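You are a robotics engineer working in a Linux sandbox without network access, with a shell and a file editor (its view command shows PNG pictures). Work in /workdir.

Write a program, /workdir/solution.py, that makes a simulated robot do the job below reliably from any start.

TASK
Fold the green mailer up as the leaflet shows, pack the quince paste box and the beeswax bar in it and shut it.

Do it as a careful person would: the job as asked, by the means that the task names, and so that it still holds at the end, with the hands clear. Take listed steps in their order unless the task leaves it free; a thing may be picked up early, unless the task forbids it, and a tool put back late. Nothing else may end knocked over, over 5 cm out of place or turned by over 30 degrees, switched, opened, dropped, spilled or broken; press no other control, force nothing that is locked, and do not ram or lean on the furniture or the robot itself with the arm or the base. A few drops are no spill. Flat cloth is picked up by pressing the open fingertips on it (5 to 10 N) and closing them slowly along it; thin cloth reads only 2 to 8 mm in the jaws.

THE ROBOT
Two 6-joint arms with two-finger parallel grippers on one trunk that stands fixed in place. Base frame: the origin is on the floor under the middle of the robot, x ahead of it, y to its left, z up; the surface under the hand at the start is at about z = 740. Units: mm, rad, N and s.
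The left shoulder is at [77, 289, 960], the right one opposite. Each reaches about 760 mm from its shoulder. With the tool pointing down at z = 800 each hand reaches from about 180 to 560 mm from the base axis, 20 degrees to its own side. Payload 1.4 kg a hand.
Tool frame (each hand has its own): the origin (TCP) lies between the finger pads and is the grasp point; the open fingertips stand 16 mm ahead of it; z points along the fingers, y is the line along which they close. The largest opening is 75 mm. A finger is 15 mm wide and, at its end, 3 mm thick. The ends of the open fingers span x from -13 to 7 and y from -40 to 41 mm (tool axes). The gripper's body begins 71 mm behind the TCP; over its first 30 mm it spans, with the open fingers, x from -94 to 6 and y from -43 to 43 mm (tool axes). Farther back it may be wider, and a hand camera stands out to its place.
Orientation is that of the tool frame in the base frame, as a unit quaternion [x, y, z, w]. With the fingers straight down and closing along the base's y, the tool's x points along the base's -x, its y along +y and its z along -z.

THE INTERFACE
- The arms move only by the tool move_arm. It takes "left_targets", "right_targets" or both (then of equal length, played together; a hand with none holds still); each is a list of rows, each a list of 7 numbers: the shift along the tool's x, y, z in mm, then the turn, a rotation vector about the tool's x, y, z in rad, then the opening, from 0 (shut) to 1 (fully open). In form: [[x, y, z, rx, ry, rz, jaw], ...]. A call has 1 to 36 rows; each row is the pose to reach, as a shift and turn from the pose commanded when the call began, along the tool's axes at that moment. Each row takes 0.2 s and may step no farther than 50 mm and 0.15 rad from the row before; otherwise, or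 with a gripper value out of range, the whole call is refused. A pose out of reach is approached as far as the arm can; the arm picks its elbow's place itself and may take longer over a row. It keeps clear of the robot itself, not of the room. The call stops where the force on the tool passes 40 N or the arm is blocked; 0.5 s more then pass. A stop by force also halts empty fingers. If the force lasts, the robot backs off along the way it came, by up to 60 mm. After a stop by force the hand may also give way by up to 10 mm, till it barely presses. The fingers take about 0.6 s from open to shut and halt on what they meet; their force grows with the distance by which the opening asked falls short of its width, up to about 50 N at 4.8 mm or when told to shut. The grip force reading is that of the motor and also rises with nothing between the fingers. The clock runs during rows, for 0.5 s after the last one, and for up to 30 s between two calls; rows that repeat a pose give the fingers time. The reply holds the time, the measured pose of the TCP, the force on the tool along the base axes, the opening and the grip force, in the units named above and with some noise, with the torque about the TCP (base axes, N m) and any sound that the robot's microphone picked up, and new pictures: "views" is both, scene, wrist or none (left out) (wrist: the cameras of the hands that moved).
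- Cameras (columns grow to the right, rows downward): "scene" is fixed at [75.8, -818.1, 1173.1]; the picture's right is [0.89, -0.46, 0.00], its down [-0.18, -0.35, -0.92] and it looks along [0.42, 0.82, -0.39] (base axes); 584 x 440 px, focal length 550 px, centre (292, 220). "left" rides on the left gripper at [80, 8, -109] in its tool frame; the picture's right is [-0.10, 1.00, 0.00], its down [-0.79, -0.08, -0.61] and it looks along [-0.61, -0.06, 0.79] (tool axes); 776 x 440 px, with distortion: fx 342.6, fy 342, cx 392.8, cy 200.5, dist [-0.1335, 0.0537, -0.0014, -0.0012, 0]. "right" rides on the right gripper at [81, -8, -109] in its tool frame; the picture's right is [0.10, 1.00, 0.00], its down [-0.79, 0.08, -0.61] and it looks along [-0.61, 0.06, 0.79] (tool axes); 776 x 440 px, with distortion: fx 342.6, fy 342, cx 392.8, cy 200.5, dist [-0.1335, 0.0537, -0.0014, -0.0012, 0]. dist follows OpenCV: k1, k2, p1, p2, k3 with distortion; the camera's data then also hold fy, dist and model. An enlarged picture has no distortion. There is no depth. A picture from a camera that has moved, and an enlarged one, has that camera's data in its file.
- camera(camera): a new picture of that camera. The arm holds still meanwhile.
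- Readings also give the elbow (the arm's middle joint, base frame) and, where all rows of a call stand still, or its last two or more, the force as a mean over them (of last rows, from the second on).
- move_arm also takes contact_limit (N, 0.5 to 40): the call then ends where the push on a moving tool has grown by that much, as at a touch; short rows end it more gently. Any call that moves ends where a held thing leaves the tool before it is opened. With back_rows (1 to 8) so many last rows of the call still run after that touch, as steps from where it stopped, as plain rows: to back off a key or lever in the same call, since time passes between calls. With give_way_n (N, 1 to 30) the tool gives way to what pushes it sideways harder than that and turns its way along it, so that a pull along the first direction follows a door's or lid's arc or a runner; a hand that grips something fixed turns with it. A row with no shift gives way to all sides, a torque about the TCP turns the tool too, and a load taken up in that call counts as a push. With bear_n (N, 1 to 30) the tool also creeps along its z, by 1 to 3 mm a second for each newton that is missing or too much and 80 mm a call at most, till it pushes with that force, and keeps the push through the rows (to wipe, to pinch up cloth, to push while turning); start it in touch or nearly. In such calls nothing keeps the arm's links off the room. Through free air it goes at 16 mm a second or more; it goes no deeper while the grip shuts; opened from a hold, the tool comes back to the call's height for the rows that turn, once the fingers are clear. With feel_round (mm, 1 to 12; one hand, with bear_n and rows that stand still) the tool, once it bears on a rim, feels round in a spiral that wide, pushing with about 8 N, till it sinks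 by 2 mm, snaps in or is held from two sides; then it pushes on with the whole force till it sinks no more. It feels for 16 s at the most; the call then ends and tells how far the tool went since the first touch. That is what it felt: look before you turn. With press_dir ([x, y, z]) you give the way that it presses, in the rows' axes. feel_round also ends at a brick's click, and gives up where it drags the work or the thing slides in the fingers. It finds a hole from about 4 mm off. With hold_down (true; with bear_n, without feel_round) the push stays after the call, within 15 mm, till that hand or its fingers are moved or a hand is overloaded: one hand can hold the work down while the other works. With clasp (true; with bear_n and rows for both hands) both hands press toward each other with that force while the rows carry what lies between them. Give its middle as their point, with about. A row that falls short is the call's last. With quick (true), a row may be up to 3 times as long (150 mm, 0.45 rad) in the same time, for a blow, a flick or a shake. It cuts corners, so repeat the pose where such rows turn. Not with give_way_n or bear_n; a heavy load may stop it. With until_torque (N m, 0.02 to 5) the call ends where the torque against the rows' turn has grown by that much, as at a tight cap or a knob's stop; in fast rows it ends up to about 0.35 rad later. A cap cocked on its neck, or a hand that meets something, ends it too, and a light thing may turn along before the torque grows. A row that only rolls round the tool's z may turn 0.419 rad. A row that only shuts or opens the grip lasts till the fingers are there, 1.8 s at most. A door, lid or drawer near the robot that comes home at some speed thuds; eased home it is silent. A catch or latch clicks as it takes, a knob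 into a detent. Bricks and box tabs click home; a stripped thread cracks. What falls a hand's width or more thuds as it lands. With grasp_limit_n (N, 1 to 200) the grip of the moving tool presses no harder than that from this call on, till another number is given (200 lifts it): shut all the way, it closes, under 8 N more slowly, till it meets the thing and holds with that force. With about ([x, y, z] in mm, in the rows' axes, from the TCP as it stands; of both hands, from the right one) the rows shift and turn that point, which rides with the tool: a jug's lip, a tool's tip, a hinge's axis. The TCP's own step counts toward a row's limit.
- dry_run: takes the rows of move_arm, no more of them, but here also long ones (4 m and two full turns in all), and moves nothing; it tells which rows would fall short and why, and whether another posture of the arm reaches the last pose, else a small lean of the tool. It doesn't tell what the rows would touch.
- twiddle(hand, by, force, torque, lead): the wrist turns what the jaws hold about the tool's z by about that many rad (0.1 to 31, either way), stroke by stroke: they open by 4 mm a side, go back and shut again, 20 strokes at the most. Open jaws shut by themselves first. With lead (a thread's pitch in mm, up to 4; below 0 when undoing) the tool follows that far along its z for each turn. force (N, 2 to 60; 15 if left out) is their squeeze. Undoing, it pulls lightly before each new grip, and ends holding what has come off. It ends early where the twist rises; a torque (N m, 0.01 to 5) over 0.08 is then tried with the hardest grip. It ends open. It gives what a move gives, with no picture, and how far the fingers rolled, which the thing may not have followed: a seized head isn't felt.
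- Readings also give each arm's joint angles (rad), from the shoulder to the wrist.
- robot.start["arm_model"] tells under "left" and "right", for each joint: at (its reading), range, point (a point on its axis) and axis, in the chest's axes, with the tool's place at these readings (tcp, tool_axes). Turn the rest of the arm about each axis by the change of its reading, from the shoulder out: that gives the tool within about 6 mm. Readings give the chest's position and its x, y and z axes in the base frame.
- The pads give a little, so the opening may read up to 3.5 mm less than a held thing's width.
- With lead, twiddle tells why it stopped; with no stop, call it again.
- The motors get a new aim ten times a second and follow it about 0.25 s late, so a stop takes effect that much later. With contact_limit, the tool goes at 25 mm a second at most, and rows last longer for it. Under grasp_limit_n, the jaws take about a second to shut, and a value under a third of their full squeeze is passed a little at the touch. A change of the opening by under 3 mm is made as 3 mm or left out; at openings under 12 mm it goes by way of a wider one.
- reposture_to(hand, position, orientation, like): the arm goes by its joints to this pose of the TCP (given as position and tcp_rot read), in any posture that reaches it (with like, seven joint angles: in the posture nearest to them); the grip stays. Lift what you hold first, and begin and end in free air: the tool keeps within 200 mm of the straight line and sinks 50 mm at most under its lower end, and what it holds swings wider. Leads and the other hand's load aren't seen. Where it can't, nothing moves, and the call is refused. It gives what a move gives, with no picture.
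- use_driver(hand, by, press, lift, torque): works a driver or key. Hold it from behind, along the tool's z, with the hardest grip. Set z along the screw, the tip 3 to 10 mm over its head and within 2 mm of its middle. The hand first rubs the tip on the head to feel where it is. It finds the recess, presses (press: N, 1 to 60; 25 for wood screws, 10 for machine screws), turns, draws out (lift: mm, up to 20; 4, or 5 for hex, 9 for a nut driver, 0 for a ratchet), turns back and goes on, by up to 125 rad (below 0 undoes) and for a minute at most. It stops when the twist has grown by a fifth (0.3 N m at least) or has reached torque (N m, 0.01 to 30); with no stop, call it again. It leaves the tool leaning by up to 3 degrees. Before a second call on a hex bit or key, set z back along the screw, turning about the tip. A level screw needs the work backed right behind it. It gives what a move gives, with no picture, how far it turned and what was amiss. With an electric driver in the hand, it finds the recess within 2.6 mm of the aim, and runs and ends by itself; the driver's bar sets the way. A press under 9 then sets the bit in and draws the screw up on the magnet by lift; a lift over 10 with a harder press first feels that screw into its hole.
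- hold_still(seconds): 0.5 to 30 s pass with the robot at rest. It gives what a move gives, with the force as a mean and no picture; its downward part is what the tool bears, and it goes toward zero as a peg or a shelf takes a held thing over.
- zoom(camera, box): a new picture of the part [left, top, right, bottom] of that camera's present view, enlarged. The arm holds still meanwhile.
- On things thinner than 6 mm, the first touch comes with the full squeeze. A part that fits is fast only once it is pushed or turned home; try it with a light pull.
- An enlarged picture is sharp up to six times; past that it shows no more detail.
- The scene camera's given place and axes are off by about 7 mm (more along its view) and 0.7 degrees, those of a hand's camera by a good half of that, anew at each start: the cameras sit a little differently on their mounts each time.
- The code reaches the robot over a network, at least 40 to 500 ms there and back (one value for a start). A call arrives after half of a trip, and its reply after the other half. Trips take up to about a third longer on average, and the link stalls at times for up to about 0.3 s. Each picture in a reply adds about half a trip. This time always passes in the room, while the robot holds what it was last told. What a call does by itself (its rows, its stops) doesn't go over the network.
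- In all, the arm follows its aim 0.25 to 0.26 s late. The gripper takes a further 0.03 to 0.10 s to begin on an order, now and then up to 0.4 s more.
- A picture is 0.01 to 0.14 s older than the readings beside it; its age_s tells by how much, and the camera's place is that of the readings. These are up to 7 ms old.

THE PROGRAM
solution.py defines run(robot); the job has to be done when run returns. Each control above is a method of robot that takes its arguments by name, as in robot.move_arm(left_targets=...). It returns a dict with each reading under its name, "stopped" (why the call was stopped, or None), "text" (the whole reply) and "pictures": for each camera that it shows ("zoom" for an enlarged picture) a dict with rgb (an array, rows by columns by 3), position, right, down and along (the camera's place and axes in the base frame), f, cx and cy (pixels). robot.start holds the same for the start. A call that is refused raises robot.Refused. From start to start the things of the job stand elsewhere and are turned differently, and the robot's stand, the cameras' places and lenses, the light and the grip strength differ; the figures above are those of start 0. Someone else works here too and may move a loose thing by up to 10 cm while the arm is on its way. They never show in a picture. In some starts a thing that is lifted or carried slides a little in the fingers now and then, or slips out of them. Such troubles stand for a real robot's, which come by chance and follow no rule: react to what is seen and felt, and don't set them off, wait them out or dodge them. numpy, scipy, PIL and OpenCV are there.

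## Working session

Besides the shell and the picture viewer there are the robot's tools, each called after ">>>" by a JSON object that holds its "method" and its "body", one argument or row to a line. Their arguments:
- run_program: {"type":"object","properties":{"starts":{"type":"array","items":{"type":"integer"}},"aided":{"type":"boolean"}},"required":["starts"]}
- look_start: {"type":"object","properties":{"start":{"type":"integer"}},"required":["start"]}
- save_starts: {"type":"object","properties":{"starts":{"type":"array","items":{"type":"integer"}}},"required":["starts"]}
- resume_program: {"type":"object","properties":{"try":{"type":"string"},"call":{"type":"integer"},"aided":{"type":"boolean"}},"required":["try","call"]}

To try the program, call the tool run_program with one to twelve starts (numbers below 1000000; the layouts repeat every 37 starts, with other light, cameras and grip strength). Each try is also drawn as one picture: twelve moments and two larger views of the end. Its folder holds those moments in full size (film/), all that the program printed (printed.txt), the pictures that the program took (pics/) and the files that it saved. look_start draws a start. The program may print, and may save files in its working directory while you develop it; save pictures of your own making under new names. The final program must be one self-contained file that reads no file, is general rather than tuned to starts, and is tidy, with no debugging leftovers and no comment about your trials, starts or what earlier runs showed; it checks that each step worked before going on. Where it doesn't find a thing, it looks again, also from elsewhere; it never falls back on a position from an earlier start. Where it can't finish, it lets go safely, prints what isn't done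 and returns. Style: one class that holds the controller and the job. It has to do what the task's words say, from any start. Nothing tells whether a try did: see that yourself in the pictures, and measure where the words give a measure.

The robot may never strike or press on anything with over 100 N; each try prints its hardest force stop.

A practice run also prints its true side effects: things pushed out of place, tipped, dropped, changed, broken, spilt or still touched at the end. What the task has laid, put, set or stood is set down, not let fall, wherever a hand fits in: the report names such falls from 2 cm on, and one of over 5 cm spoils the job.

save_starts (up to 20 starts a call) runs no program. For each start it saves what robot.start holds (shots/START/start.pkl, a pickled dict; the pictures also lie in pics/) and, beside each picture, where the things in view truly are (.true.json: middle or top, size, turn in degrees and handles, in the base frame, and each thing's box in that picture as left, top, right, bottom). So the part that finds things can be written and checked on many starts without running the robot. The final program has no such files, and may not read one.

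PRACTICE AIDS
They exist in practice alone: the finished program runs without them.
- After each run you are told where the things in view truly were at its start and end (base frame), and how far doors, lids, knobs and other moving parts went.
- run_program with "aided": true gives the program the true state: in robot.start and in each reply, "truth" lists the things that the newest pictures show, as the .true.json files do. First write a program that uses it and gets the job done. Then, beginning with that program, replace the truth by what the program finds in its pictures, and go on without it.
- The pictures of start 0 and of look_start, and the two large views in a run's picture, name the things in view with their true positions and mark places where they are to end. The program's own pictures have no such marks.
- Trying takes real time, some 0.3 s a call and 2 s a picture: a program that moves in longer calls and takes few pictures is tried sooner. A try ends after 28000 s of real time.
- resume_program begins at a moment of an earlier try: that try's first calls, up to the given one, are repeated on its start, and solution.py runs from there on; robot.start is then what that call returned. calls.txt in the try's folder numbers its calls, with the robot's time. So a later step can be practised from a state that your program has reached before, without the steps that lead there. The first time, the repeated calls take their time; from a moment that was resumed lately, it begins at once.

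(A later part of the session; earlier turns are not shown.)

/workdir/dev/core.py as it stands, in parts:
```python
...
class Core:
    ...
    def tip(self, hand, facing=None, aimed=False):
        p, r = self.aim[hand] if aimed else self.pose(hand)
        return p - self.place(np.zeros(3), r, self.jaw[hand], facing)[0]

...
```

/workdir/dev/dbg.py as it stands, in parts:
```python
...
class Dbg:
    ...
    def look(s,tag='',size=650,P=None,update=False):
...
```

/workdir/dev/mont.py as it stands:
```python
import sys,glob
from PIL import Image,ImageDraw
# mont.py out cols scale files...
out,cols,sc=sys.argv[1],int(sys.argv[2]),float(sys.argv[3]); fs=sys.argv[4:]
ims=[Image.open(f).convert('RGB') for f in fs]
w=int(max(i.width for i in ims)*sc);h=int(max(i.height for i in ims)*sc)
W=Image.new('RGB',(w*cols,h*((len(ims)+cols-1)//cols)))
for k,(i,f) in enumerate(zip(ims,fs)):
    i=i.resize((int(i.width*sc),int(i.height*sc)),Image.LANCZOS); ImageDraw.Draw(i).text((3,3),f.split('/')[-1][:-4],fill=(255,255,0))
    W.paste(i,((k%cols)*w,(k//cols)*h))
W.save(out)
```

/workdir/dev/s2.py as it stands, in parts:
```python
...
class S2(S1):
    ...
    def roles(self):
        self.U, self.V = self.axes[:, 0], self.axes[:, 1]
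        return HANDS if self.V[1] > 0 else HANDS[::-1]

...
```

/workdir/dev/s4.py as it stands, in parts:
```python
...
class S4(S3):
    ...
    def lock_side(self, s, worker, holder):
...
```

```bash
cd /workdir; cat dev/s1.py dev/s2.py
```

```text
from core import *
GOODS = {"quince paste box": (85.0, 48.0, 19.0), "beeswax bar": (78.0, 42.0, 18.0)}
class S1(Core):
    def grasp_for(self, hand, point, yaw, tilts=(0, 10, 20, 30, 40, -10)):
        best = (-9, None)
        for along in (spin(Z, yaw)[:, 0], -spin(Z, yaw)[:, 0]):
            for tilt in tilts:
                for lean in (0, 7, -7):
                    r = spin(along, lean) @ frame(-Z + along * tan(tilt), -along)
                    p = self.place(np.r_[point[:2], TABLE + 4 + 7 * sin(abs(tilt)) + 24 * sin(abs(lean))], r)[0]
                    score = min(self.slack(hand, p, r), self.slack(hand, p + Z * 45, r), 0.3) - abs(lean) / 50 - abs(tilt - 15) / 500
                    if score > best[0]:
                        best = (score, p, r, along)
        return best

    def park(self, name, spot):
        point, yaw = self.find_good(name)
        hand = "left" if point[1] > 0 else "right"
        score, p, r, along = self.grasp_for(hand, point, yaw)
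        print('park', name, hand, score, p, r[:, 2], along)
        self.travel({hand: (p + Z * 45, r, OPEN)}, 850)
        self.move({hand: [(p,)]}, step=20)
        self.move({hand: [(None, None, 0)]}, grasp_limit_n=20)
        print('  grip', self.state[hand + '_opening'], self.tip(hand))
        turn = -np.degrees(np.arctan2(along[1], along[0]))
        q = np.r_[spot, 0] + spin(Z, turn) @ (p - np.r_[point[:2], 0])
        self.move({hand: [(p + Z * 18,), (q + Z * 18, spin(Z, turn) @ r), (q + Z * 6,)]}, step=30)
        self.stay([hand], 4, bear_n=3, press=-Z)
        self.move({hand: [(None, None, OPEN)]}, grasp_limit_n=200)
        self.sync(hand)
        self.shift(hand, Z * 50)

    def drag(self, centre, yaw):
        c0, yaw0 = self.spot(0, 55), self.yaw
        turn = wrap(yaw - yaw0)
        goal = centre + spin(Z, yaw) @ (0, 55, 0)
        reach = lambda c, a: ((OUTLINE - (0, 55)) @ spin(Z, a)[0, :2]).max() + c[0]
        limit = max(reach(c0, yaw0), reach(goal, yaw)) + 5
        part = min(1.25, 55 / max(abs(turn), 1))
        n = int(max(abs(turn) * part / 5, np.linalg.norm(goal - c0) * part / 15, 2))
        way = []
        for t in np.linspace(0, part, n + 1):
            c, a = c0 + (goal - c0) * t, yaw0 + turn * t
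            way.append((c - X * max(0, reach(c, a) - limit - 60 * max(0, t - 1)), spin(Z, a)))
        grid = np.array([(u, v, CARD) for u in range(-210, 211, 15) for v in range(-100, 281, 15)
                         if not (70 < abs(u) < 112 and abs(v) < 60) and not (abs(u) > 80 and 45 < abs(v) < 77)], float)
        track = np.array([c + (grid - (0, 55, 0)) @ r.T for c, r in way])
        slid = grid + 0.3 * (track[-1] - track[0]) @ spin(Z, yaw0 + turn * part / 2)
        inside = lambda points: np.array([cv2.pointPolygonTest(OUTLINE.astype("f"), (p[0], p[1]), True) for p in points])
        keep = (inside(grid) > 20) & (inside(slid) > 12)
        track = track[:, keep]
        near = np.clip(c0[0] - 50, 325, 365)
        cost = {}
        for h in HANDS:
            span = np.hypot(track[..., 0] - 60, track[..., 1] - 300 * SIDE[h]).max(0)
            cost[h] = np.maximum(0, span - 500) + 2 * np.maximum(0, near - track[..., 0].min(0))
        gap = (track[:, :, None, 1] - track[:, None, :, 1]).min(0)
        total = cost["left"][:, None] + cost["right"][None] + np.maximum(0, 170 - gap) - 0.1 * np.minimum(gap, 260)
        pick = dict(zip(HANDS, np.unravel_index(total.argmin(), total.shape)))
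        print('pick', {h: grid[keep][pick[h]] for h in HANDS}, total.min(), gap[pick['left'], pick['right']])
        tool = frame(-Z + X * tan(10), -X)
        path = {h: track[:, pick[h]] + Z * 4 for h in HANDS}
        self.travel({h: self.place(path[h][0] + Z * 30, tool) for h in HANDS}, 810)
        self.move({h: [self.place(path[h][0], tool)] for h in HANDS})
        down = dict(bear_n=8, press=-Z)
        self.stay(HANDS, 5, **down)
        for h in HANDS:
            path[h][:, 2] = self.tip(h, aimed=True)[2]
        lag = {h: unit(path[h][-1] - path[h][-2]) * (32, 20, 0) for h in HANDS}
        self.move({h: [self.place(p, tool) for p in [*path[h][1:], path[h][-1] + lag[h]]] for h in HANDS}, **down)
        for h in HANDS: self.show('dragged', h)
        self.unload(*HANDS)

    def lay_out(self):
        self.locate()
        yaw = 0 if abs(self.yaw) < 90 else 180
        centre = np.array([np.clip(self.spot(0, 60)[0], 365, 420), 0, TABLE])
        for name, side in zip(GOODS, (1, -1)):
            self.park(name, (centre[0] + 70, 460 * side))
        for attempt in range(6):
            self.locate()
            if abs(wrap(self.yaw - yaw)) < 7 and np.linalg.norm(self.centre - centre) < 18:
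                break
            self.drag(centre, yaw)
from s1 import *
class S2(S1):
    @staticmethod
    def leaning(toward, lean, tilt=10.0):
        """Tool whose pads face along `toward`, the tips leading that way by `lean` and away from the robot by `tilt`."""
        ahead = np.cross(toward, Z)
        ahead = ahead * np.sign(ahead[0])
        return spin(np.cross(toward, Z), lean) @ frame(-Z + ahead * tan(tilt), -ahead)

    def land(self, hand, point, tool, jaw=0.0, facing=None, force=4.0, height=800.0, **options):
        self.travel({hand: self.place(point + Z * 30, tool, jaw, facing)}, height)
        self.move({hand: [self.place(point + Z * 5, tool, jaw, facing)]})
        self.stay([hand], 5, bear_n=force, press=-Z, **options)

    def lean_on(self, hand, force):
        """Press the fingertips down in stages and leave them pressing."""
        way = unit(self.aim[hand][1][:, 2] - Z)
        for attempt in range(3):
            if all(self.stay([hand], 3, bear_n=f, press=way, hold_down=True) for f in (0.5 * force, 0.85 * force, force)):
                self.show('hold', hand)
                return

    def hold(self, hand, point, tool, force, height=830.0):
        self.land(hand, point, tool, height=height)
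        self.lean_on(hand, force)

    def withdraw(self, hand, by=60.0):
        self.sync(hand)
        self.shift(hand, -self.aim[hand][1][:, 2] * by, step=20)

    def pry(self, hand, edge, toward, preload, path, height=800.0):
        """Push a fingertip against the edge of a flat flap and lift the flap by friction along (ahead, up) points."""
        self.land(hand, edge - toward * 11, self.leaning(toward, 10, 0), 60, toward, height=height)
        start = self.tip(hand, toward, aimed=True)
        way = [self.place(start + toward * (11 + preload) * t, self.leaning(toward, 10 + preload / 3.6 * t, 0), 60, toward)
               for t in np.linspace(0.1, 1, 10) ** 1.5]
        self.move({hand: way}, step=7, bear_n=3, press=-Z)
        self.show('nipped', hand, toward)
        start = self.aim[hand][0]
        self.move({hand: [(start + toward * ahead + Z * (up + 5),) for ahead, up in path]}, step=5)
        self.show('up', hand, toward); self.look('pried')
        here = self.pose(hand)[0]
        self.move({hand: [(here - toward * (25 + path[-1][0]),)]}, step=20)
        self.sync(hand)

    def roles(self):
        self.U, self.V = self.axes[:, 0], self.axes[:, 1]
        return HANDS if self.V[1] > 0 else HANDS[::-1]

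    def trace(self, hand, path, holder=None, facing=None, limit=40.0, step=12.0):
        """Lead a fingertip through (point, tool, opening), making up for the arm's give and the holder's."""
        for point, tool, jaw in path:
            lag = 1.1 * (self.tip(hand, facing, aimed=True) - self.tip(hand, facing))
            lag *= min(1, limit / max(np.linalg.norm(lag), 1))
            drift = (self.tip(holder) - self.anchor) * (1, 1, 0) if holder else 0
            self.move({hand: [self.place(point + drift + lag, tool, jaw, facing)]}, step=step)
            self.traced(hand, point + drift, facing, holder)

    def fold_front(self):
        back, front = self.roles()
        V = self.V
        u = -28 * np.sign(self.U[0])
        self.hold(back, self.spot(u, 27, CARD), self.leaning(-V, 20, 12), 28)
        self.pry(front, self.spot(u, -124), V, 66, [(0, 0), (0, 24), (3, 30)])
        self.look('front rest', update=True)
        self.anchor = self.tip(back)
        self.roles(); V = self.V
        self.land(front, self.spot(u, -137), self.leaning(V, 32, 0), 38, V, height=770)
        floor = self.local(self.tip(front, V))[2]
        self.shift(front, V * 42, step=3, bear_n=2, press=-Z)
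        self.show('under', front, V)
        self.shift(front, Z * 10)
        path = []
        for a in (14, 30, 48, 68, 90, 110, 126, 138, 146, 146):
            r = np.interp(a, (14, 42, 72), (60, 56, 48))
            path.append((self.spot(u, -59 - r * cos(a) - 2 * sin(a), floor + r * sin(a) - 4 * min(0, cos(a))),
                         self.leaning(V, np.interp(a, (14, 42, 90, 146), (36, 45, 30, 40)), a / 20), 38))
        path[-1] = (*path[-1][:2], 0)
        self.trace(front, path, back, V); self.look('front')
        self.stay([front], 10, bear_n=18, press=unit(V * 0.5 - Z)); self.show('creased', front); self.look('front creased')
        self.withdraw(back)
        self.look('front held', update=True)

    def fold_back(self):
        back, front = self.roles()
        V = self.V
        u = self.local(self.tip(front))[0]
        self.pry(back, self.spot(u, 297), -V, 42, [(0, 0), (0, 45), (12, 90), (42, 133)], height=830)
        self.look('back rest', 800, update=True)
        self.anchor = self.tip(front)
        self.roles(); V = self.V
        tool = self.leaning(-V, 48, 5)
        self.move({back: [self.place(self.spot(u, v, z), tool) for v, z in ((335, 90), (325, 12))]})
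        self.sync(back)
        path = [(self.spot(u, v, z), tool, 0) for v, z in ((318, 9), (275, 9), (262, 60), (215, 118), (172, 128), (152, 70), (140, 25), (134, 6), (114, 5))]
        for a in (20, 40, 62, 85, 105, 122, 135, 146, 146):
            path.append((self.spot(u, 59 + 52 * cos(a) + 4.5 * sin(a), 1.5 + 52 * sin(a) - 3 * cos(a)), self.leaning(-V, np.interp(a, (60, 146), (48, 38)), 5), 0))
        for part in (path[:5], path[5:8], path[8:10], path[10:13], path[13:]):
            self.trace(back, part, front, step=20)
        self.look('back', 700)
        self.stay([back], 30, bear_n=22, press=unit(-V * 0.5 - Z)); self.show('creased', back); self.look('back creased', 700)
        self.robot.hold_still(seconds=10); self.look('back creased', 700)
        self.move({back: [self.place(*p) for p in path[-3:10:-1]] + [self.place(self.spot(u, 130, 45), tool)]}, step=15)
        self.look('back rest', 700)
        self.withdraw(front, 110)
        self.look('both', 700)
```

```bash
cd /workdir; cat dev/s3.py dev/s4.py dev/dbg.py dev/log.sh
```

```text
from s2 import *
class S3(S2):
    def turn_to_face(self):
        back, front = self.roles()
        self.rest(front, height=1000)
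        self.roles()
        u = -30 * SIDE[back]
        tool = self.leaning(self.V, 0, 10)
        grip = self.place(self.spot(u, -61, 36), tool, 50)
        self.withdraw(back, 30)
        self.travel({back: (grip[0] + Z * 45, self.leaning(self.V, 0, 25), 50)}, 1020)
        self.trace(back, [(self.spot(u, -61, z), tool, 50) for z in (70, 36)], step=20)
        self.move({back: [(None, None, 0)]})
        print('  pinch', self.state[back + '_opening']); self.look('pinched', update=True)
        goal = np.array([np.clip(self.centre[0] + 10, 400, 425), 0, TABLE])
        turn = wrap(-90 - self.yaw)
        held, tool = self.tip(back) - self.centre, self.pose(back)[1]
        path = [(self.centre + (goal - self.centre) * t * t - X * 15 * sin(180 * t) + spin(Z, turn * t) @ held + Z * (3 if t < 1 else 0),
                 spin(Z, turn * t) @ tool, 0) for t in (0.05, 0.3, 0.55, 0.8, 0.98, 1)]
        self.trace(back, path, step=25)
        self.move({back: [(None, None, 50)]})
        self.withdraw(back, 60)
        self.look('turned', update=True)

    def steady(self, s, force=18.0):
        """The hand of the other side presses on the base; gives (worker, holder)."""
        worker, holder = HANDS[::-s]
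        self.roles()
        tool = self.leaning(s * self.U, 8, 19)
        self.travel({holder: self.place(self.spot(-44 * s, -12, 85), tool),
                     worker: self.place(self.spot(215 * s, -20, 110), self.leaning(-s * self.U, 35, 0))}, 850)
        self.hold(holder, self.spot(-44 * s, -14, CARD), tool, force, height=780)
        self.anchor = self.tip(holder)
        return worker, holder

    def ear_path(self, s, end):
        inward = -s * self.U
        path = []
        for a in (-55, -20, 20, 60, 95, 125, 145, 152 + 4 * end):
            reach = np.interp(a, (-55, 0), (48, 36))
            if end < 0:
                tool = spin(Z, s * np.interp(a, (-20, 70, 150), (-55, 0, 5))) @ self.leaning(inward, np.interp(a, (0, 90), (25, 33)), np.interp(a, (20, 90, 150), (0, 12, 5)))
            else:
                tool = spin(Z, -s * np.interp(a, (-20, 60, 135), (0, 40, 68))) @ self.leaning(inward, np.interp(a, (30, 100), (50, 44)), 0)
            path.append((self.spot(s * (95 + reach * cos(a)), end * (61 - reach * sin(a)), 22), tool, 0))
        return path

    def fold_ear(self, s, end, worker, holder):
        path = self.ear_path(s, end)
        if end > 0:
            way = [self.place(self.spot(190 * s, v, 45), path[0][1]) for v in (self.local(self.tip(worker))[1], 105)]
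        else:
            way = [self.place(self.spot(180 * s, -10, 90), path[3][1]), self.place(path[0][0] + Z * 68, path[0][1])]
        self.move({worker: way + [self.place(*path[0])]})
        self.trace(worker, path[1:], holder, limit=22, step=20)
        self.robot.hold_still(seconds=2)
        self.move({worker: [self.place(*p) for p in path[-3:2:-1]] + [self.place(self.spot(175 * s, 10 * end, 45), path[2][1])]}, step=25)
        self.look('ear rest', 500, update=True)
        self.anchor = self.tip(holder)

    def square_up(self, s, end, worker, holder):
        """Pinch an ear and swing its wall upright, till the ear stands on the base."""
        tool = self.leaning(-s * self.U, 5, 20)
        grip = self.spot(96 * s, 38 * end, 42)
        self.travel({worker: self.place(grip + Z * 45, tool, 40)}, 830)
        self.trace(worker, [(grip + Z * z, tool, 40) for z in (35, 0)], holder, step=20)
        self.move({worker: [(None, None, 0)]}, grasp_limit_n=15)
        self.show('ear pinched', worker)
        start = self.tip(worker, aimed=True)
        self.move({worker: [self.place(start - self.V * end * 20 * t, spin(self.U, 16 * end * t) @ tool) for t in (0.2, 0.4, 0.6, 0.8, 1, 1, 1, 1)]},
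                  bear_n=7, press=-Z)
        self.show('swung', worker)
        self.move({worker: [(self.pose(worker)[0], None, 40)] * 2}, grasp_limit_n=200)
        self.withdraw(worker, 50)
        self.look('square rest', 500, update=True)
        self.anchor = self.tip(holder)

    def fold_ears(self):
        for s in (1, -1):
            worker, holder = self.steady(s, 24)
            for end in (1, -1):
                self.fold_ear(s, end, worker, holder)
            if s > 0:
                self.withdraw(holder, 85)
        for end in (1, -1):
            self.square_up(s, end, worker, holder)
        return worker, holder
from s3 import *
class S4(S3):
    def raise_path(self, s, v=-14):
        inward = -s * self.U
        path = [(self.spot(s * (98 + 105 * cos(a)), v, 1 + 105 * sin(a)), self.leaning(inward, 45, a / 6), 0) for a in (15, 35, 55, 75)]
        return path + [(self.spot(s * u, v, z), self.leaning(inward, lean, 18), 0)
                       for u, v, z, lean in ((102, -25, 100, 56), (88, -36, 95, 68), (80, -42, 88, 78), (79, -42, 78, 78))]

    def swing_path(self, s):
        return [(self.spot(s * (92 - 49 * cos(a) - 2 * sin(a)), 2, 69 - 49 * sin(a) + 2 * cos(a)), self.leaning(s * self.U, np.interp(a, (0, 60), (34, 28)), 24), 0)
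                for a in (-10, 15, 40, 60, 78, 92)]

    def lift_side(self, s, worker, holder):
        inward = -s * self.U
        self.pry(worker, self.spot(232 * s, -14), inward, 38, [(0, 0), (2, 30), (12, 55), (26, 75)])
        self.look('side rest', 600, update=True)
        self.anchor = self.tip(holder)
        self.land(worker, self.spot(246 * s, -14), self.leaning(inward, 45, 0), force=2.5, height=810)
        self.shift(worker, inward * 36, step=3, bear_n=2, press=-Z)
        self.show('under', worker)
        self.shift(worker, Z * 12)
        self.trace(worker, self.raise_path(s)[:4], holder, step=20)

    def lock_side(self, s, worker, holder):
        inward = -s * self.U; P = self.spot(80 * s, 0, 50)
        self.trace(worker, self.raise_path(s)[4:], holder, limit=20, step=20)
        self.look('over', 400, P)
        self.stay([worker], 6, bear_n=14, press=unit(inward * 0.5 - Z), hold_down=True)
        self.show('iron', worker); self.look('iron', 400, P, update=True)
        self.anchor = self.tip(worker)
        path = self.swing_path(s)
        self.unload(holder, rise=85)
        self.move({holder: [self.place(self.spot(-10 * s, 2, 112), path[0][1]), self.place(self.spot(42 * s, 2, 112), path[0][1])]})
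        self.trace(holder, path[:3], worker, limit=15, step=20); self.look('swing', 400, P)
        self.trace(holder, path[3:], worker, limit=22, step=20); self.look('swung', 400, P)
        for force in (22, 30):
            self.stay([worker], 5, bear_n=force, press=-Z, hold_down=True)
            self.show('iron', worker); self.look('iron', 400, P)
        self.shift(holder, -inward * 12, step=4); self.show('pushed', holder); self.look('pushed', 400, P)
        self.move({holder: [(self.pose(holder)[0] + inward * 25,)]}); self.look('pusher off', 400, P)
        self.unload(worker, rise=30); self.look('let go', 400, P, update=True)
import sys,os,time,numpy as np
from core import *
np.set_printoptions(precision=1,suppress=True,linewidth=170)
def variant(): return int(os.getcwd().split('start')[-1])//37
class Dbg:
    truth=None; scene=None
    def __init__(s,robot):
        st=robot.start
        class R:
            def __getattr__(_,k): return getattr(robot,k)
        r=R()
        if 'left_position' not in st: r.start={**robot.hold_still(seconds=0.5),**st}
        super().__init__(r); s.setup()
    def setup(s):
        sys.stdout=open('log.txt','w',buffering=1)
        s.truth={}; s.take(s.robot.start)
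    def take(s,r):
        for t in r.get('truth',[]) or []: s.truth[t['name'].replace('green mailer ','')]=t
    def note(s):
        ex=[l for l in s.state['text'].split('\n') if l and not l.startswith(('left_','right_','time','chest','left joints allow','right joints allow','stops so far')) and 'changed by as much' not in l]
        if ex: print('  !!',s.state['time'],ex)
    def true_pose(s):
        t=s.truth['green mailer']; s.centre=np.array([*t['centre'][:2],TABLE]); s.axes=spin(Z,t['yaw'])
    def ang(s,k): return s.truth[k]['now']
    def look(s,tag='',size=650,P=None,update=False):
        if s.scene is None:
            r=s.robot.start if 'scene' in s.robot.start.get('pictures',{}) else s.robot.camera(camera='scene'); s.take(r); s.scene=r['pictures']['scene']
        if s.centre is None: s.true_pose()
        c=s.scene; P=s.spot(0,30,60) if P is None else P
        d=np.array(P)-c['position']; z=d@c['along']; u=c['cx']+c['f']*(d@c['right'])/z; v=c['cy']+c['f']*(d@c['down'])/z
        w=min(c['f']*size/z/2,291); h=w*440/584
        u=np.clip(u,w,584-w); v=np.clip(v,h,440-h)
        r=s.robot.zoom(camera='scene',box=[int(u-w),int(v-h),int(u+w),int(v+h)]); s.take(r)
        t=s.truth['green mailer']
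        print('#',tag,'t',r.get('time'),'box',t['centre'],t['yaw'],t['tilt'],{''.join(w[0] for w in k.split()):round(v['now']) for k,v in s.truth.items() if 'now' in v and abs(v['now'])>0.6})
        if update: s.true_pose()
    def show(s,tag,h,facing=None):
        a=s.local(s.tip(h,facing,True)); m=s.local(s.tip(h,facing))
        print(' ',tag,h,'tip',m,'lag',a-m,'F',np.array(s.state[h+'_contact_force'])@s.axes,'open',s.state[h+'_opening'])
    def locate(s,*a,**k): s.look('locate',update=True,size=1100)
    def find_good(s,name,*a,**k):
        t=s.truth[name]; return np.array(t['centre'],float),t['yaw']
    def close_up(s,h,facing=None,px=130,tag=''):
        sg=SIDE[h]; o=np.array([80,8*sg,-109.]); r=np.array([-.1*sg,1,0]); d=np.array([-.79,-.08*sg,-.61]); a=np.array([-.61,-.06*sg,.79])
        p,R=s.pose(h); q=(s.tip(h,facing)-p)@R+[5,0,0]-o
        u=392.8+342*(q@r)/(q@a); v=200.5+342*(q@d)/(q@a)
        r=s.robot.zoom(camera=h,box=[int(u-px/2),int(v-px*.33),int(u+px/2),int(v+px*.33)]); s.take(r)
        t=s.truth['green mailer']
        print('#',tag,'box',t['centre'],t['yaw'],{''.join(w[0] for w in k.split()):v['now'] for k,v in s.truth.items() if 'now' in v and abs(v['now'])>0.6})
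    def traced(s,h,want,facing,holder):
        a=s.local(s.tip(h,facing,True)); m=s.local(s.tip(h,facing)); I=lambda x: np.round(x).astype(int).tolist()
        print('    at',I(m),'err',I(m-s.local(want)),'lag',I(a-m),'F',I(np.array(s.state[h+'_contact_force'])@s.axes),*(('holder',I(s.local(s.tip(holder))),I(np.array(s.state[holder+'_contact_force'])@s.axes)) if holder else ()))
#!/bin/bash
# prints log of the newest run(s) and makes a montage of its zooms
cd /workdir; n=$(ls runs | sort -V | tail -1 | cut -d_ -f1); date +%H:%M
for d in runs/${n}_*; do echo == $d; cut -c1-${W:-260} $d/log.txt; grep -A8 Traceback $d/printed.txt | tail -8; done
python3 dev/mont.py pics/m.png ${1:-4} ${2:-0.7} $(for d in runs/${n}_*; do ls $d/pics/${3:-*zoom.png} | tail -${4:-12}; done)
```

```bash
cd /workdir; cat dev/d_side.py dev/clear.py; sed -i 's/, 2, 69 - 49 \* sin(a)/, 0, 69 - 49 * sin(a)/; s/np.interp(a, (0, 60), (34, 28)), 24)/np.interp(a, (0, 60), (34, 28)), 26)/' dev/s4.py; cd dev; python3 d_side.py
```

```text
from clear import *
from s4 import S4
for cx in (400,435):
  c=np.array([cx,0,740.]); ax=spin(Z,-90); s=1
  j=S4.__new__(S4); j.centre=c; j.axes=ax; j.roles()
  base={'front':88,'back':88,'front ear':88,'back ear':88,('outer',-1):90,('rim',-1):90,('inner',-1):90}
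  hold=('left',j.place(j.spot(-44,-14,3),j.leaning(j.U,8,19)))
  ra=j.raise_path(1)
  for p,a in zip(ra[3:],(-15,0,25,45,70)): check(f'a{a}','right',j.place(*p),{**base,('outer',1):min(90,90+a),('rim',1):max(a,0)/2,('inner',1):max(a,0)/2},c,ax,hold)
  iron=('right',j.place(j.spot(79,-42,72),ra[-1][1]))
  for p,a in zip(j.swing_path(1),(-10,15,40,60,78,90)): check(f's{a}','left',j.place(*p),{**base,('outer',1):90,('rim',1):80,('inner',1):10+a},c,ax,iron)
import sys; sys.path.insert(0,'/workdir/dev')
from core import *
import hand as H
from scipy.spatial import cKDTree
np.set_printoptions(precision=1,suppress=True,linewidth=170)
def cloud(angles,centre,axes,s=3):
    o={}
    for n,(R,t) in folded(angles).items():
        c=np.array(NET[n][3],'f'); g=np.array([(u,v,1.5) for u in np.arange(c[:,0].min(),c[:,0].max()+.1,s) for v in np.arange(c[:,1].min(),c[:,1].max()+.1,s) if cv2.pointPolygonTest(c,(u,v),False)>=0])
        o[n]=centre+(g@R.T+t)@axes.T
    return o
def nm(n): return n if isinstance(n,str) else n[0].replace(' ','')+'+-'[n[1]<0]
def check(tag,h,way,angles,centre,axes,other=None,lim=14):
    p,R,jaw=way; A,m=H.arm(h,p,R,jaw/75); B=cloud(angles,centre,axes); out=[]
    if other: B.update({'O'+k:v for k,v in H.arm(other[0],other[1][0],other[1][1],other[1][2]/75)[0].items()})
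    for n,P in B.items():
        T=cKDTree(P); d={k:T.query(v)[0].min() for k,v in A.items()}; k=min(d,key=d.get)
        if d[k]<(lim if n[0]!='O' else 30):
            i=T.query(A[k])[0].argmin(); out.append(f"{k}-{nm(n)} {d[k]:.0f}"+(f"@{np.round((A[k][i]-centre)@axes).astype(int).tolist()}" if d[k]<5 else ''))
    low=min(v[:,2].min() for k,v in A.items() if k not in('f1','f2'))-740
    print(tag,f"slack {Core.slack(h,p,R):.2f} low {low:.0f} maxx {max(v[:,0].max() for v in A.values()):.0f}",'; '.join(out))
a-15 slack 0.77 low 126 maxx 479 f1-inner+ 1@[128, -13, 111]
a0 slack 0.56 low 105 maxx 445 f1-inner+ 1@[99, -32, 101]
a25 slack 0.45 low 80 maxx 431 f1-inner+ 1@[85, -43, 97]
a45 slack 0.22 low 58 maxx 425 f2-rim+ 14; f1-inner+ 1@[80, -42, 88]
a70 slack 0.18 low 48 maxx 425 f2-front 12; f2-frontear+ 13; f2-outer+ 11; f2-rim+ 5@[93, -54, 76]; f2-inner+ 1@[86, -34, 76]
s-10 slack 0.68 low 116 maxx 453 f1-lid 12; f2-tuck 12; f1-inner+ 1@[43, -6, 75]
s15 slack 0.68 low 97 maxx 453 f1-lid 11; f1-inner+ 1@[46, -6, 56]
s40 slack 0.68 low 81 maxx 453 f1-lid 10; f1-inner+ 1@[52, -6, 35]
s60 slack 0.68 low 72 maxx 453 f1-lid 10; f2-inner+ 1@[68, 0, 29]; f2-Of1 23; f2-Of2 24
s78 slack 0.68 low 66 maxx 453 f1-lid 10; f2-frontear+ 13; f2-inner+ 1@[82, -10, 27]; f2-Of1 9; f2-Of2 10
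s90 slack 0.68 low 65 maxx 453 f1-lid 10; f2-frontear+ 1@[96, -6, 19]; f2-backear+ 4@[93, 6, 24]; f2-outer+ 3@[96, -6, 19]; f2-rim+ 8; f2-inner+ 0@[91, -1, 29]; f2-Of1 1@[84, -34, 77]; f2-Of2 3@[84, -33, 73]
a-15 slack 0.81 low 126 maxx 514 f1-inner+ 1@[128, -13, 111]
a0 slack 0.70 low 105 maxx 481 f1-inner+ 1@[99, -32, 101]
a25 slack 0.54 low 80 maxx 466 f1-inner+ 1@[85, -43, 97]
a45 slack 0.36 low 58 maxx 460 f2-rim+ 14; f1-inner+ 1@[80, -42, 88]
a70 slack 0.32 low 48 maxx 460 f2-front 12; f2-frontear+ 13; f2-outer+ 11; f2-rim+ 5@[93, -54, 76]; f2-inner+ 1@[86, -34, 76]
s-10 slack 1.03 low 116 maxx 488 f1-lid 12; f2-tuck 12; f1-inner+ 1@[43, -6, 75]
s15 slack 1.03 low 97 maxx 488 f1-lid 11; f1-inner+ 1@[46, -6, 56]
s40 slack 1.03 low 81 maxx 488 f1-lid 10; f1-inner+ 1@[52, -6, 35]
s60 slack 1.03 low 72 maxx 488 f1-lid 10; f2-inner+ 1@[68, 0, 29]; f2-Of1 23; f2-Of2 24
s78 slack 1.03 low 66 maxx 488 f1-lid 10; f2-frontear+ 13; f2-inner+ 1@[82, -10, 27]; f2-Of1 9; f2-Of2 10
s90 slack 1.03 low 65 maxx 488 f1-lid 10; f2-frontear+ 1@[96, -6, 19]; f2-backear+ 4@[93, 6, 24]; f2-outer+ 3@[96, -6, 19]; f2-rim+ 8; f2-inner+ 0@[91, -1, 29]; f2-Of1 1@[84, -34, 77]; f2-Of2 3@[84, -33, 73]
```

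```bash
cd /workdir; cat > solution.py <<'E'
import sys
sys.path.insert(0,'/workdir/dev')
from dbg import *
from s4 import *
class J(Dbg,S4): pass
def run(robot):
    j=J(robot); j.look('start',update=True); j.roles(); j.anchor=j.tip('right'); j.jaw['left']=0; j.jaw['right']=0
    j.lock_side(-1,'left','right')
E
```

```text
(no output)
```

>>> {"method": "resume_program", "body": {
  "try": "041_start0",
  "call": 207,
  "aided": true
}}

```text
start 0: the program ran to its end; ended at 314 s after 29 calls; force stops 0; side effects: farm box front is still touched; farm box left inner is still touched; picture: runs/046_start0/film.png
truly, at the start (base frame, mm): green mailer middle [433.0, -103.0, 741.0], turned -14.0 degrees; quince paste box middle [486.0, 309.0, 749.0], turned 53.0 degrees; green mailer inside top [434.0, -99.0, 743.0], turned -14.0 degrees; beeswax bar middle [346.0, -350.0, 749.0], turned -18.0 degrees; green mailer left lid wing middle [371.0, 101.0, 741.0], turned to 0.0 degrees (shut 90.0, open 0.0); green mailer left back ear middle [338.0, 14.0, 741.0], turned to 0.0 degrees (shut 90.0, open 0.0); green mailer left front ear middle [293.0, -161.0, 741.0], turned to -0.0 degrees (shut 90.0, open 0.0); green mailer left outer wall middle [306.0, -71.0, 741.0], turned to -0.0 degrees (shut 90.0, open 0.0); green mailer lid middle [478.0, 73.0, 741.0], turned to -0.0 degrees (shut 90.0, open 0.0); green mailer left wall top middle [272.0, -62.0, 741.0], turned to 0.0 degrees (shut 90.0, open 0.0); green mailer left inner wall middle [237.0, -53.0, 741.0], turned to 0.0 degrees (shut 90.0, open 0.0); green mailer back wall middle [456.0, -14.0, 741.0], turned to -0.0 degrees (shut 90.0, open 0.0); green mailer front wall middle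 [411.0, -192.0, 741.0], turned to 0.0 degrees (shut 90.0, open 0.0); green mailer tuck flap middle [499.0, 156.0, 741.0], turned to -0.0 degrees (shut 90.0, open 0.0); green mailer right lid wing middle [586.0, 45.0, 741.0], turned to 0.0 degrees (shut 90.0, open 0.0); green mailer right front ear middle [528.0, -221.0, 741.0], turned to -0.0 degrees (shut 90.0, open 0.0)
truly, at the end (base frame, mm): green mailer middle [471.0, 32.0, 741.0], turned -59.0 degrees; quince paste box middle [488.0, 462.0, 749.0], turned 0.0 degrees; green mailer inside top [474.0, 34.0, 743.0], turned -59.0 degrees; beeswax bar middle [491.0, -454.0, 749.0], turned 1.0 degrees; green mailer front wall middle [416.0, 0.0, 773.0], turned to 82.1 degrees (shut 90.0, open 0.0); green mailer left front ear middle [390.0, 95.0, 776.0], turned to 88.5 degrees (shut 90.0, open 0.0); green mailer left inner wall middle [429.0, 103.0, 815.0], turned to 36.7 degrees (shut 90.0, open 0.0); green mailer left wall top middle [411.0, 131.0, 806.0], turned to 58.9 degrees (shut 90.0, open 0.0); green mailer left outer wall middle [415.0, 125.0, 773.0], turned to 72.4 degrees (shut 90.0, open 0.0); green mailer back wall middle [525.0, 65.0, 774.0], turned to 83.1 degrees (shut 90.0, open 0.0); green mailer left back ear middle [452.0, 134.0, 776.0], turned to 86.2 degrees (shut 90.0, open 0.0); green mailer right front ear middle [489.0, -70.0, 776.0], turned to 85.3 degrees (shut 90.0, open 0.0); green mailer right back ear middle [551.0, -31.0, 776.0], turned to 89.1 degrees (shut 90.0, open 0.0); green mailer lid middle [539.0, 73.0, 862.0], turned to -6.4 degrees (shut 90.0, open 0.0); green mailer right outer wall middle [538.0, -80.0, 742.0], turned to 0.1 degrees (shut 90.0, open 0.0); green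 mailer left lid wing middle [483.0, 169.0, 862.0], turned to -1.0 degrees (shut 90.0, open 0.0)
truly, parts that move: green mailer left lid wing turns from 90 (shut) to 0 (open) degrees: 0 at the start, -1 to 0.4 on the way, -1 at the end; green mailer left back ear turns from 90 (shut) to 0 (open) degrees: 0 at the start, -48.1 to 150 on the way, 86.2 at the end; green mailer left front ear turns from 90 (shut) to 0 (open) degrees: -0 at the start, -63.7 to 160.3 on the way, 88.5 at the end; green mailer left outer wall turns from 90 (shut) to 0 (open) degrees: -0 at the start, -0 to 90.4 on the way, 72.4 at the end; green mailer lid turns from 90 (shut) to 0 (open) degrees: -0 at the start, -38.6 to 60.7 on the way, -6.4 at the end; green mailer left wall top turns from 90 (shut) to 0 (open) degrees: 0 at the start, -0.5 to 79.1 on the way, 58.9 at the end; green mailer left inner wall turns from 90 (shut) to 0 (open) degrees: 0 at the start, -0.1 to 62.7 on the way, 36.7 at the end; green mailer back wall turns from 90 (shut) to 0 (open) degrees: -0 at the start, -0.1 to 153.1 on the way, 83.1 at the end
```

```bash
cd /workdir; dev/log.sh 4 0.7
```

```text
18:57
== runs/046_start0
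# start t None box [433.0, 1.0, 741.0] -90.0 0 {'liw': 35, 'rfe': 85, 'lwt': 9, 'fw': 92, 'rbe': 89, 'low': 76, 'lfe': 90, 'llw': -1, 'bw': 84, 'lbe': 87}
    at [-101, -20, 103] err [1, 5, 3] lag [-1, -5, -3] F [-1, 1, 2] holder [45, -14, 6] [4, -4, 24]
    at [-88, -37, 96] err [0, -1, 1] lag [-1, -4, -4] F [-1, 1, 3] holder [45, -14, 6] [3, -4, 24]
    at [-79, -40, 88] err [1, 2, 0] lag [-2, -6, -4] F [-1, 1, 3] holder [45, -14, 6] [3, -5, 25]
    at [-79, -45, 82] err [0, -3, 4] lag [-2, -4, -8] F [-1, 0, 6] holder [45, -14, 6] [3, -4, 24]
# over t None box [433.0, 1.0, 741.0] -90.0 0 {'liw': 49, 'rfe': 85, 'lwt': 16, 'fw': 92, 'rbe': 89, 'low': 90, 'lfe': 90, 'llw': -1, 'bw': 84, 'lbe': 90}
  iron left tip [-68.1 -50.3  69.3] lag [-9.3  1.2 -4.2] F [-0.2 -2.2 10.3] open 0.0
# iron t None box [433.0, 1.0, 741.0] -90.0 0 {'liw': 48, 'rfe': 85, 'lwt': 41, 'fw': 92, 'rbe': 89, 'low': 90, 'lfe': 90, 'llw': -1, 'bw': 84, 'lbe': 90}
    at [-39, -2, 80] err [-1, 0, 0] lag [-1, 0, -4] F [-1, 0, 3] holder [-62, -52, 67] [-6, -3, 15]
    at [-41, -1, 61] err [-3, 1, 3] lag [2, -1, -7] F [0, 0, 2] holder [-62, -52, 67] [-7, -3, 17]
    at [-44, -2, 34] err [3, 0, -5] lag [-1, -1, -3] F [4, -3, 2] holder [-61, -52, 67] [-6, -3, 16]
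# swing t None box [434.0, -1.0, 741.0] -90.0 0 {'liw': 43, 'rfe': 85, 'lwt': 66, 'fw': 91, 'rbe': 89, 'low': 90, 'lfe': 90, 'llw': -1, 'bw': 84, 'lbe': 90, 'l': -7}
    at [-49, -2, 21] err [10, -1, -6] lag [-11, 0, 3] F [6, -4, 2] holder [-61, -52, 67] [-5, -3, 15]
    at [-59, -1, 15] err [15, 1, -6] lag [-27, -1, 10] F [12, -1, 2] holder [-61, -51, 67] [-5, -3, 15]
    at [-75, 9, 17] err [10, 10, -3] lag [-30, -10, 11] F [10, 2, -2] holder [-62, -53, 67] [-7, -4, 17]
# swung t None box [462.0, 23.0, 742.0] -71.0 1 {'liw': 56, 'rfe': 85, 'lwt': 78, 'fw': 91, 'rbe': 89, 'low': 87, 'lfe': 90, 'llw': -1, 'bw': 84, 'lbe': 89, 'l': -7}
  iron left tip [-61.  -55.8  67.2] lag [-16.3   6.8  -6.9] F [-3.6 -3.1 16.6] open 0.0
# iron t None box [466.0, 29.0, 744.0] -67.0 3 {'liw': 56, 'rfe': 85, 'lwt': 79, 'fw': 91, 'rbe': 89, 'low': 87, 'lfe': 90, 'llw': -1, 'bw': 84, 'lbe': 89, 'l': -7}
  iron left tip [-60.9 -57.6  65.5] lag [-16.4   8.5  -9. ] F [-6.7 -1.7 31.2] open 0.0
# iron t None box [467.0, 30.0, 745.0] -67.0 3 {'liw': 56, 'rfe': 85, 'lwt': 79, 'fw': 91, 'rbe': 89, 'low': 87, 'lfe': 90, 'llw': -1, 'bw': 84, 'lbe': 89, 'l': -7}
  pushed right tip [-85.9  11.8  17.6] lag [-31.8 -13.3  10. ] F [13.8 -0.6  0.6] open 0.0
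# pushed t None box [472.0, 38.0, 743.0] -62.0 2 {'liw': 58, 'rfe': 85, 'lwt': 78, 'fw': 88, 'rbe': 89, 'low': 87, 'lfe': 90, 'llw': -1, 'bw': 84, 'lbe': 89, 'l': -7}
# pusher off t None box [472.0, 38.0, 742.0] -62.0 0 {'liw': 35, 'rfe': 85, 'lwt': 79, 'fw': 84, 'rbe': 89, 'low': 90, 'lfe': 90, 'llw': -1, 'bw': 84, 'lbe': 90, 'l': -7}
# let go t None box [471.0, 32.0, 741.0] -59.0 0 {'liw': 36, 'rfe': 85, 'lwt': 59, 'fw': 82, 'rbe': 89, 'low': 72, 'lfe': 88, 'llw': -1, 'bw': 83, 'lbe': 86, 'l': -6}
```

View /workdir/pics/m.png

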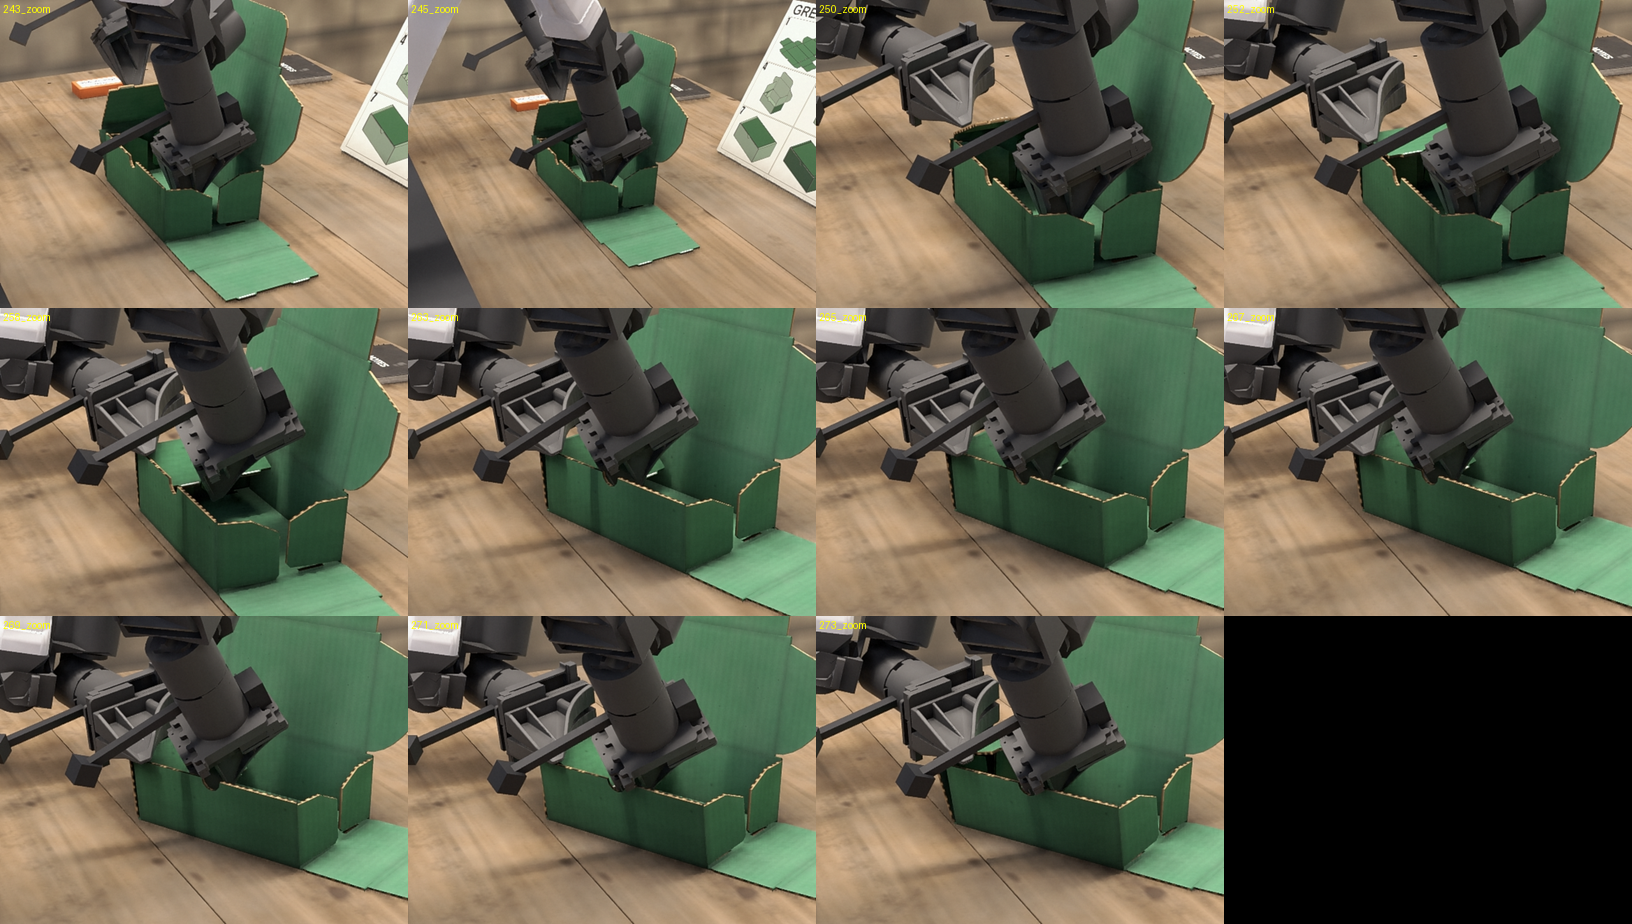

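```bash
cd /workdir; cat dev/hand.py; python3 dev/mont.py pics/m.png 2 1.3 runs/046_start0/pics/{245,250,259,265}_zoom.png
```

```text
import numpy as np
from kin import ik
def boxpts(lo,hi,s=8):
    g=[np.linspace(a,b,max(2,int((b-a)/s)+1)) for a,b in zip(lo,hi)]
    P=np.stack(np.meshgrid(*g,indexing='ij'),-1).reshape(-1,3)
    return P[((P==lo)|(P==hi)).any(1)]
def cyl(c,ax,r,h0,h1):
    ax=np.array(ax,float); a=np.cross(ax,[.3,.5,.8]); a/=np.linalg.norm(a); b=np.cross(ax,a)
    return np.array([c+ax*h+r*(a*np.cos(t)+b*np.sin(t)) for h in np.linspace(h0,h1,max(2,int((h1-h0)/10))) for t in np.linspace(0,6.28,20)[:-1]])
D=[0,15,30,45,60,70,80]; XL=[-7,-16,-28,-44,-68,-94,-94]; TH=[3,5,7.5,12,18,23,25]
def finger(sg,w):
    o=[]
    for d in np.arange(0,81,4.):
        xl=np.interp(d,D,XL); t=np.interp(d,D,TH)
        for x in np.linspace(xl,7,max(3,int((7-xl)/6))):
            o+= [(x,sg*w/2,16-d),(x,sg*(w/2+t),16-d)]
    return np.array(o)
def hand(jaw,h='right'):
    s=1 if h=='left' else -1
    return dict(f1=finger(1,75*jaw),f2=finger(-1,75*jaw),body=boxpts([-80,-48,-98],[-6,48,-66]),motor=cyl(np.array([-44,0,0.]),[0,0,1],30,-195,-98),
        cam=np.r_[np.array([87,8*s,-119])+boxpts([-14]*3,[14]*3),[(x,0,-125) for x in range(-14,80,8)]])
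def arm(h,p,R,jaw):
    o={k:p+v@R.T for k,v in hand(jaw,h).items()}
    q,m,E,J4,W=ik(h,p,R)
    if q is None: return o,m
    e=np.array([np.cos(q[0]),np.sin(q[0]),0]); n=np.cross([0,0,1.],e); l=(W-J4)/74; a5=np.cross(l,n)
    o['j5']=cyl(W,a5,30,30,85); o['j4']=cyl(J4,n,34,-36,36); f=(J4-E)/np.linalg.norm(J4-E); o['fore']=cyl(E+np.cross(f,n)*20,f,40,0,230)
    return o,m
if __name__=='__main__':
    import pickle,cv2,top
    from scipy.spatial.transform import Rotation as Rot
    T=[]
    for k,h in ((1,'left'),(12,'left'),(15,'right'),(19,'right'),(3,'right'),(10,'left')):
        s=pickle.load(open(f'/workdir/shots/{k}/start.pkl','rb')); c=s['pictures']['scene']
        o,_=arm(h,np.array(s[h+'_position']),Rot.from_quat(s[h+'_tcp_rot']).as_matrix(),1)
        u,v,_=top.project(c,np.concatenate([o[k] for k in o if k!='fore'])); cu,cv=(u.min()+u.max())/2,(v.min()+v.max())/2; z=400/max(np.ptp(u),np.ptp(v))
        im=cv2.warpAffine(np.ascontiguousarray(c['rgb']),np.array([[z,0,250-z*cu],[0,z,230-z*cv]]),(500,460),flags=cv2.INTER_CUBIC)
        im=(255*(im/255)**.6).astype('u1')
        for key,P in o.items():
            u,v,_=top.project(c,P); q=np.c_[250+z*(u-cu),230+z*(v-cv)].astype('i4')
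            if key in('f1','f2','cam'):
                for a in q[::3]: cv2.circle(im,tuple(map(int,a)),0,(255,255,0))
            else: cv2.polylines(im,[cv2.convexHull(q)],True,(255,0,0))
        T.append(im)
    cv2.imwrite('/workdir/pics/m.png',np.vstack([np.hstack(T[:3]),np.hstack(T[3:])])[...,::-1])Traceback (most recent call last):
  File "/workdir/dev/mont.py", line 5, in <module>
    ims=[Image.open(f).convert('RGB') for f in fs]
         ~~~~~~~~~~^^^
    fp = builtins.open(filename, "rb")
FileNotFoundError: [Errno 2] No such file or directory: 'runs/046_start0/pics/259_zoom.png'
```

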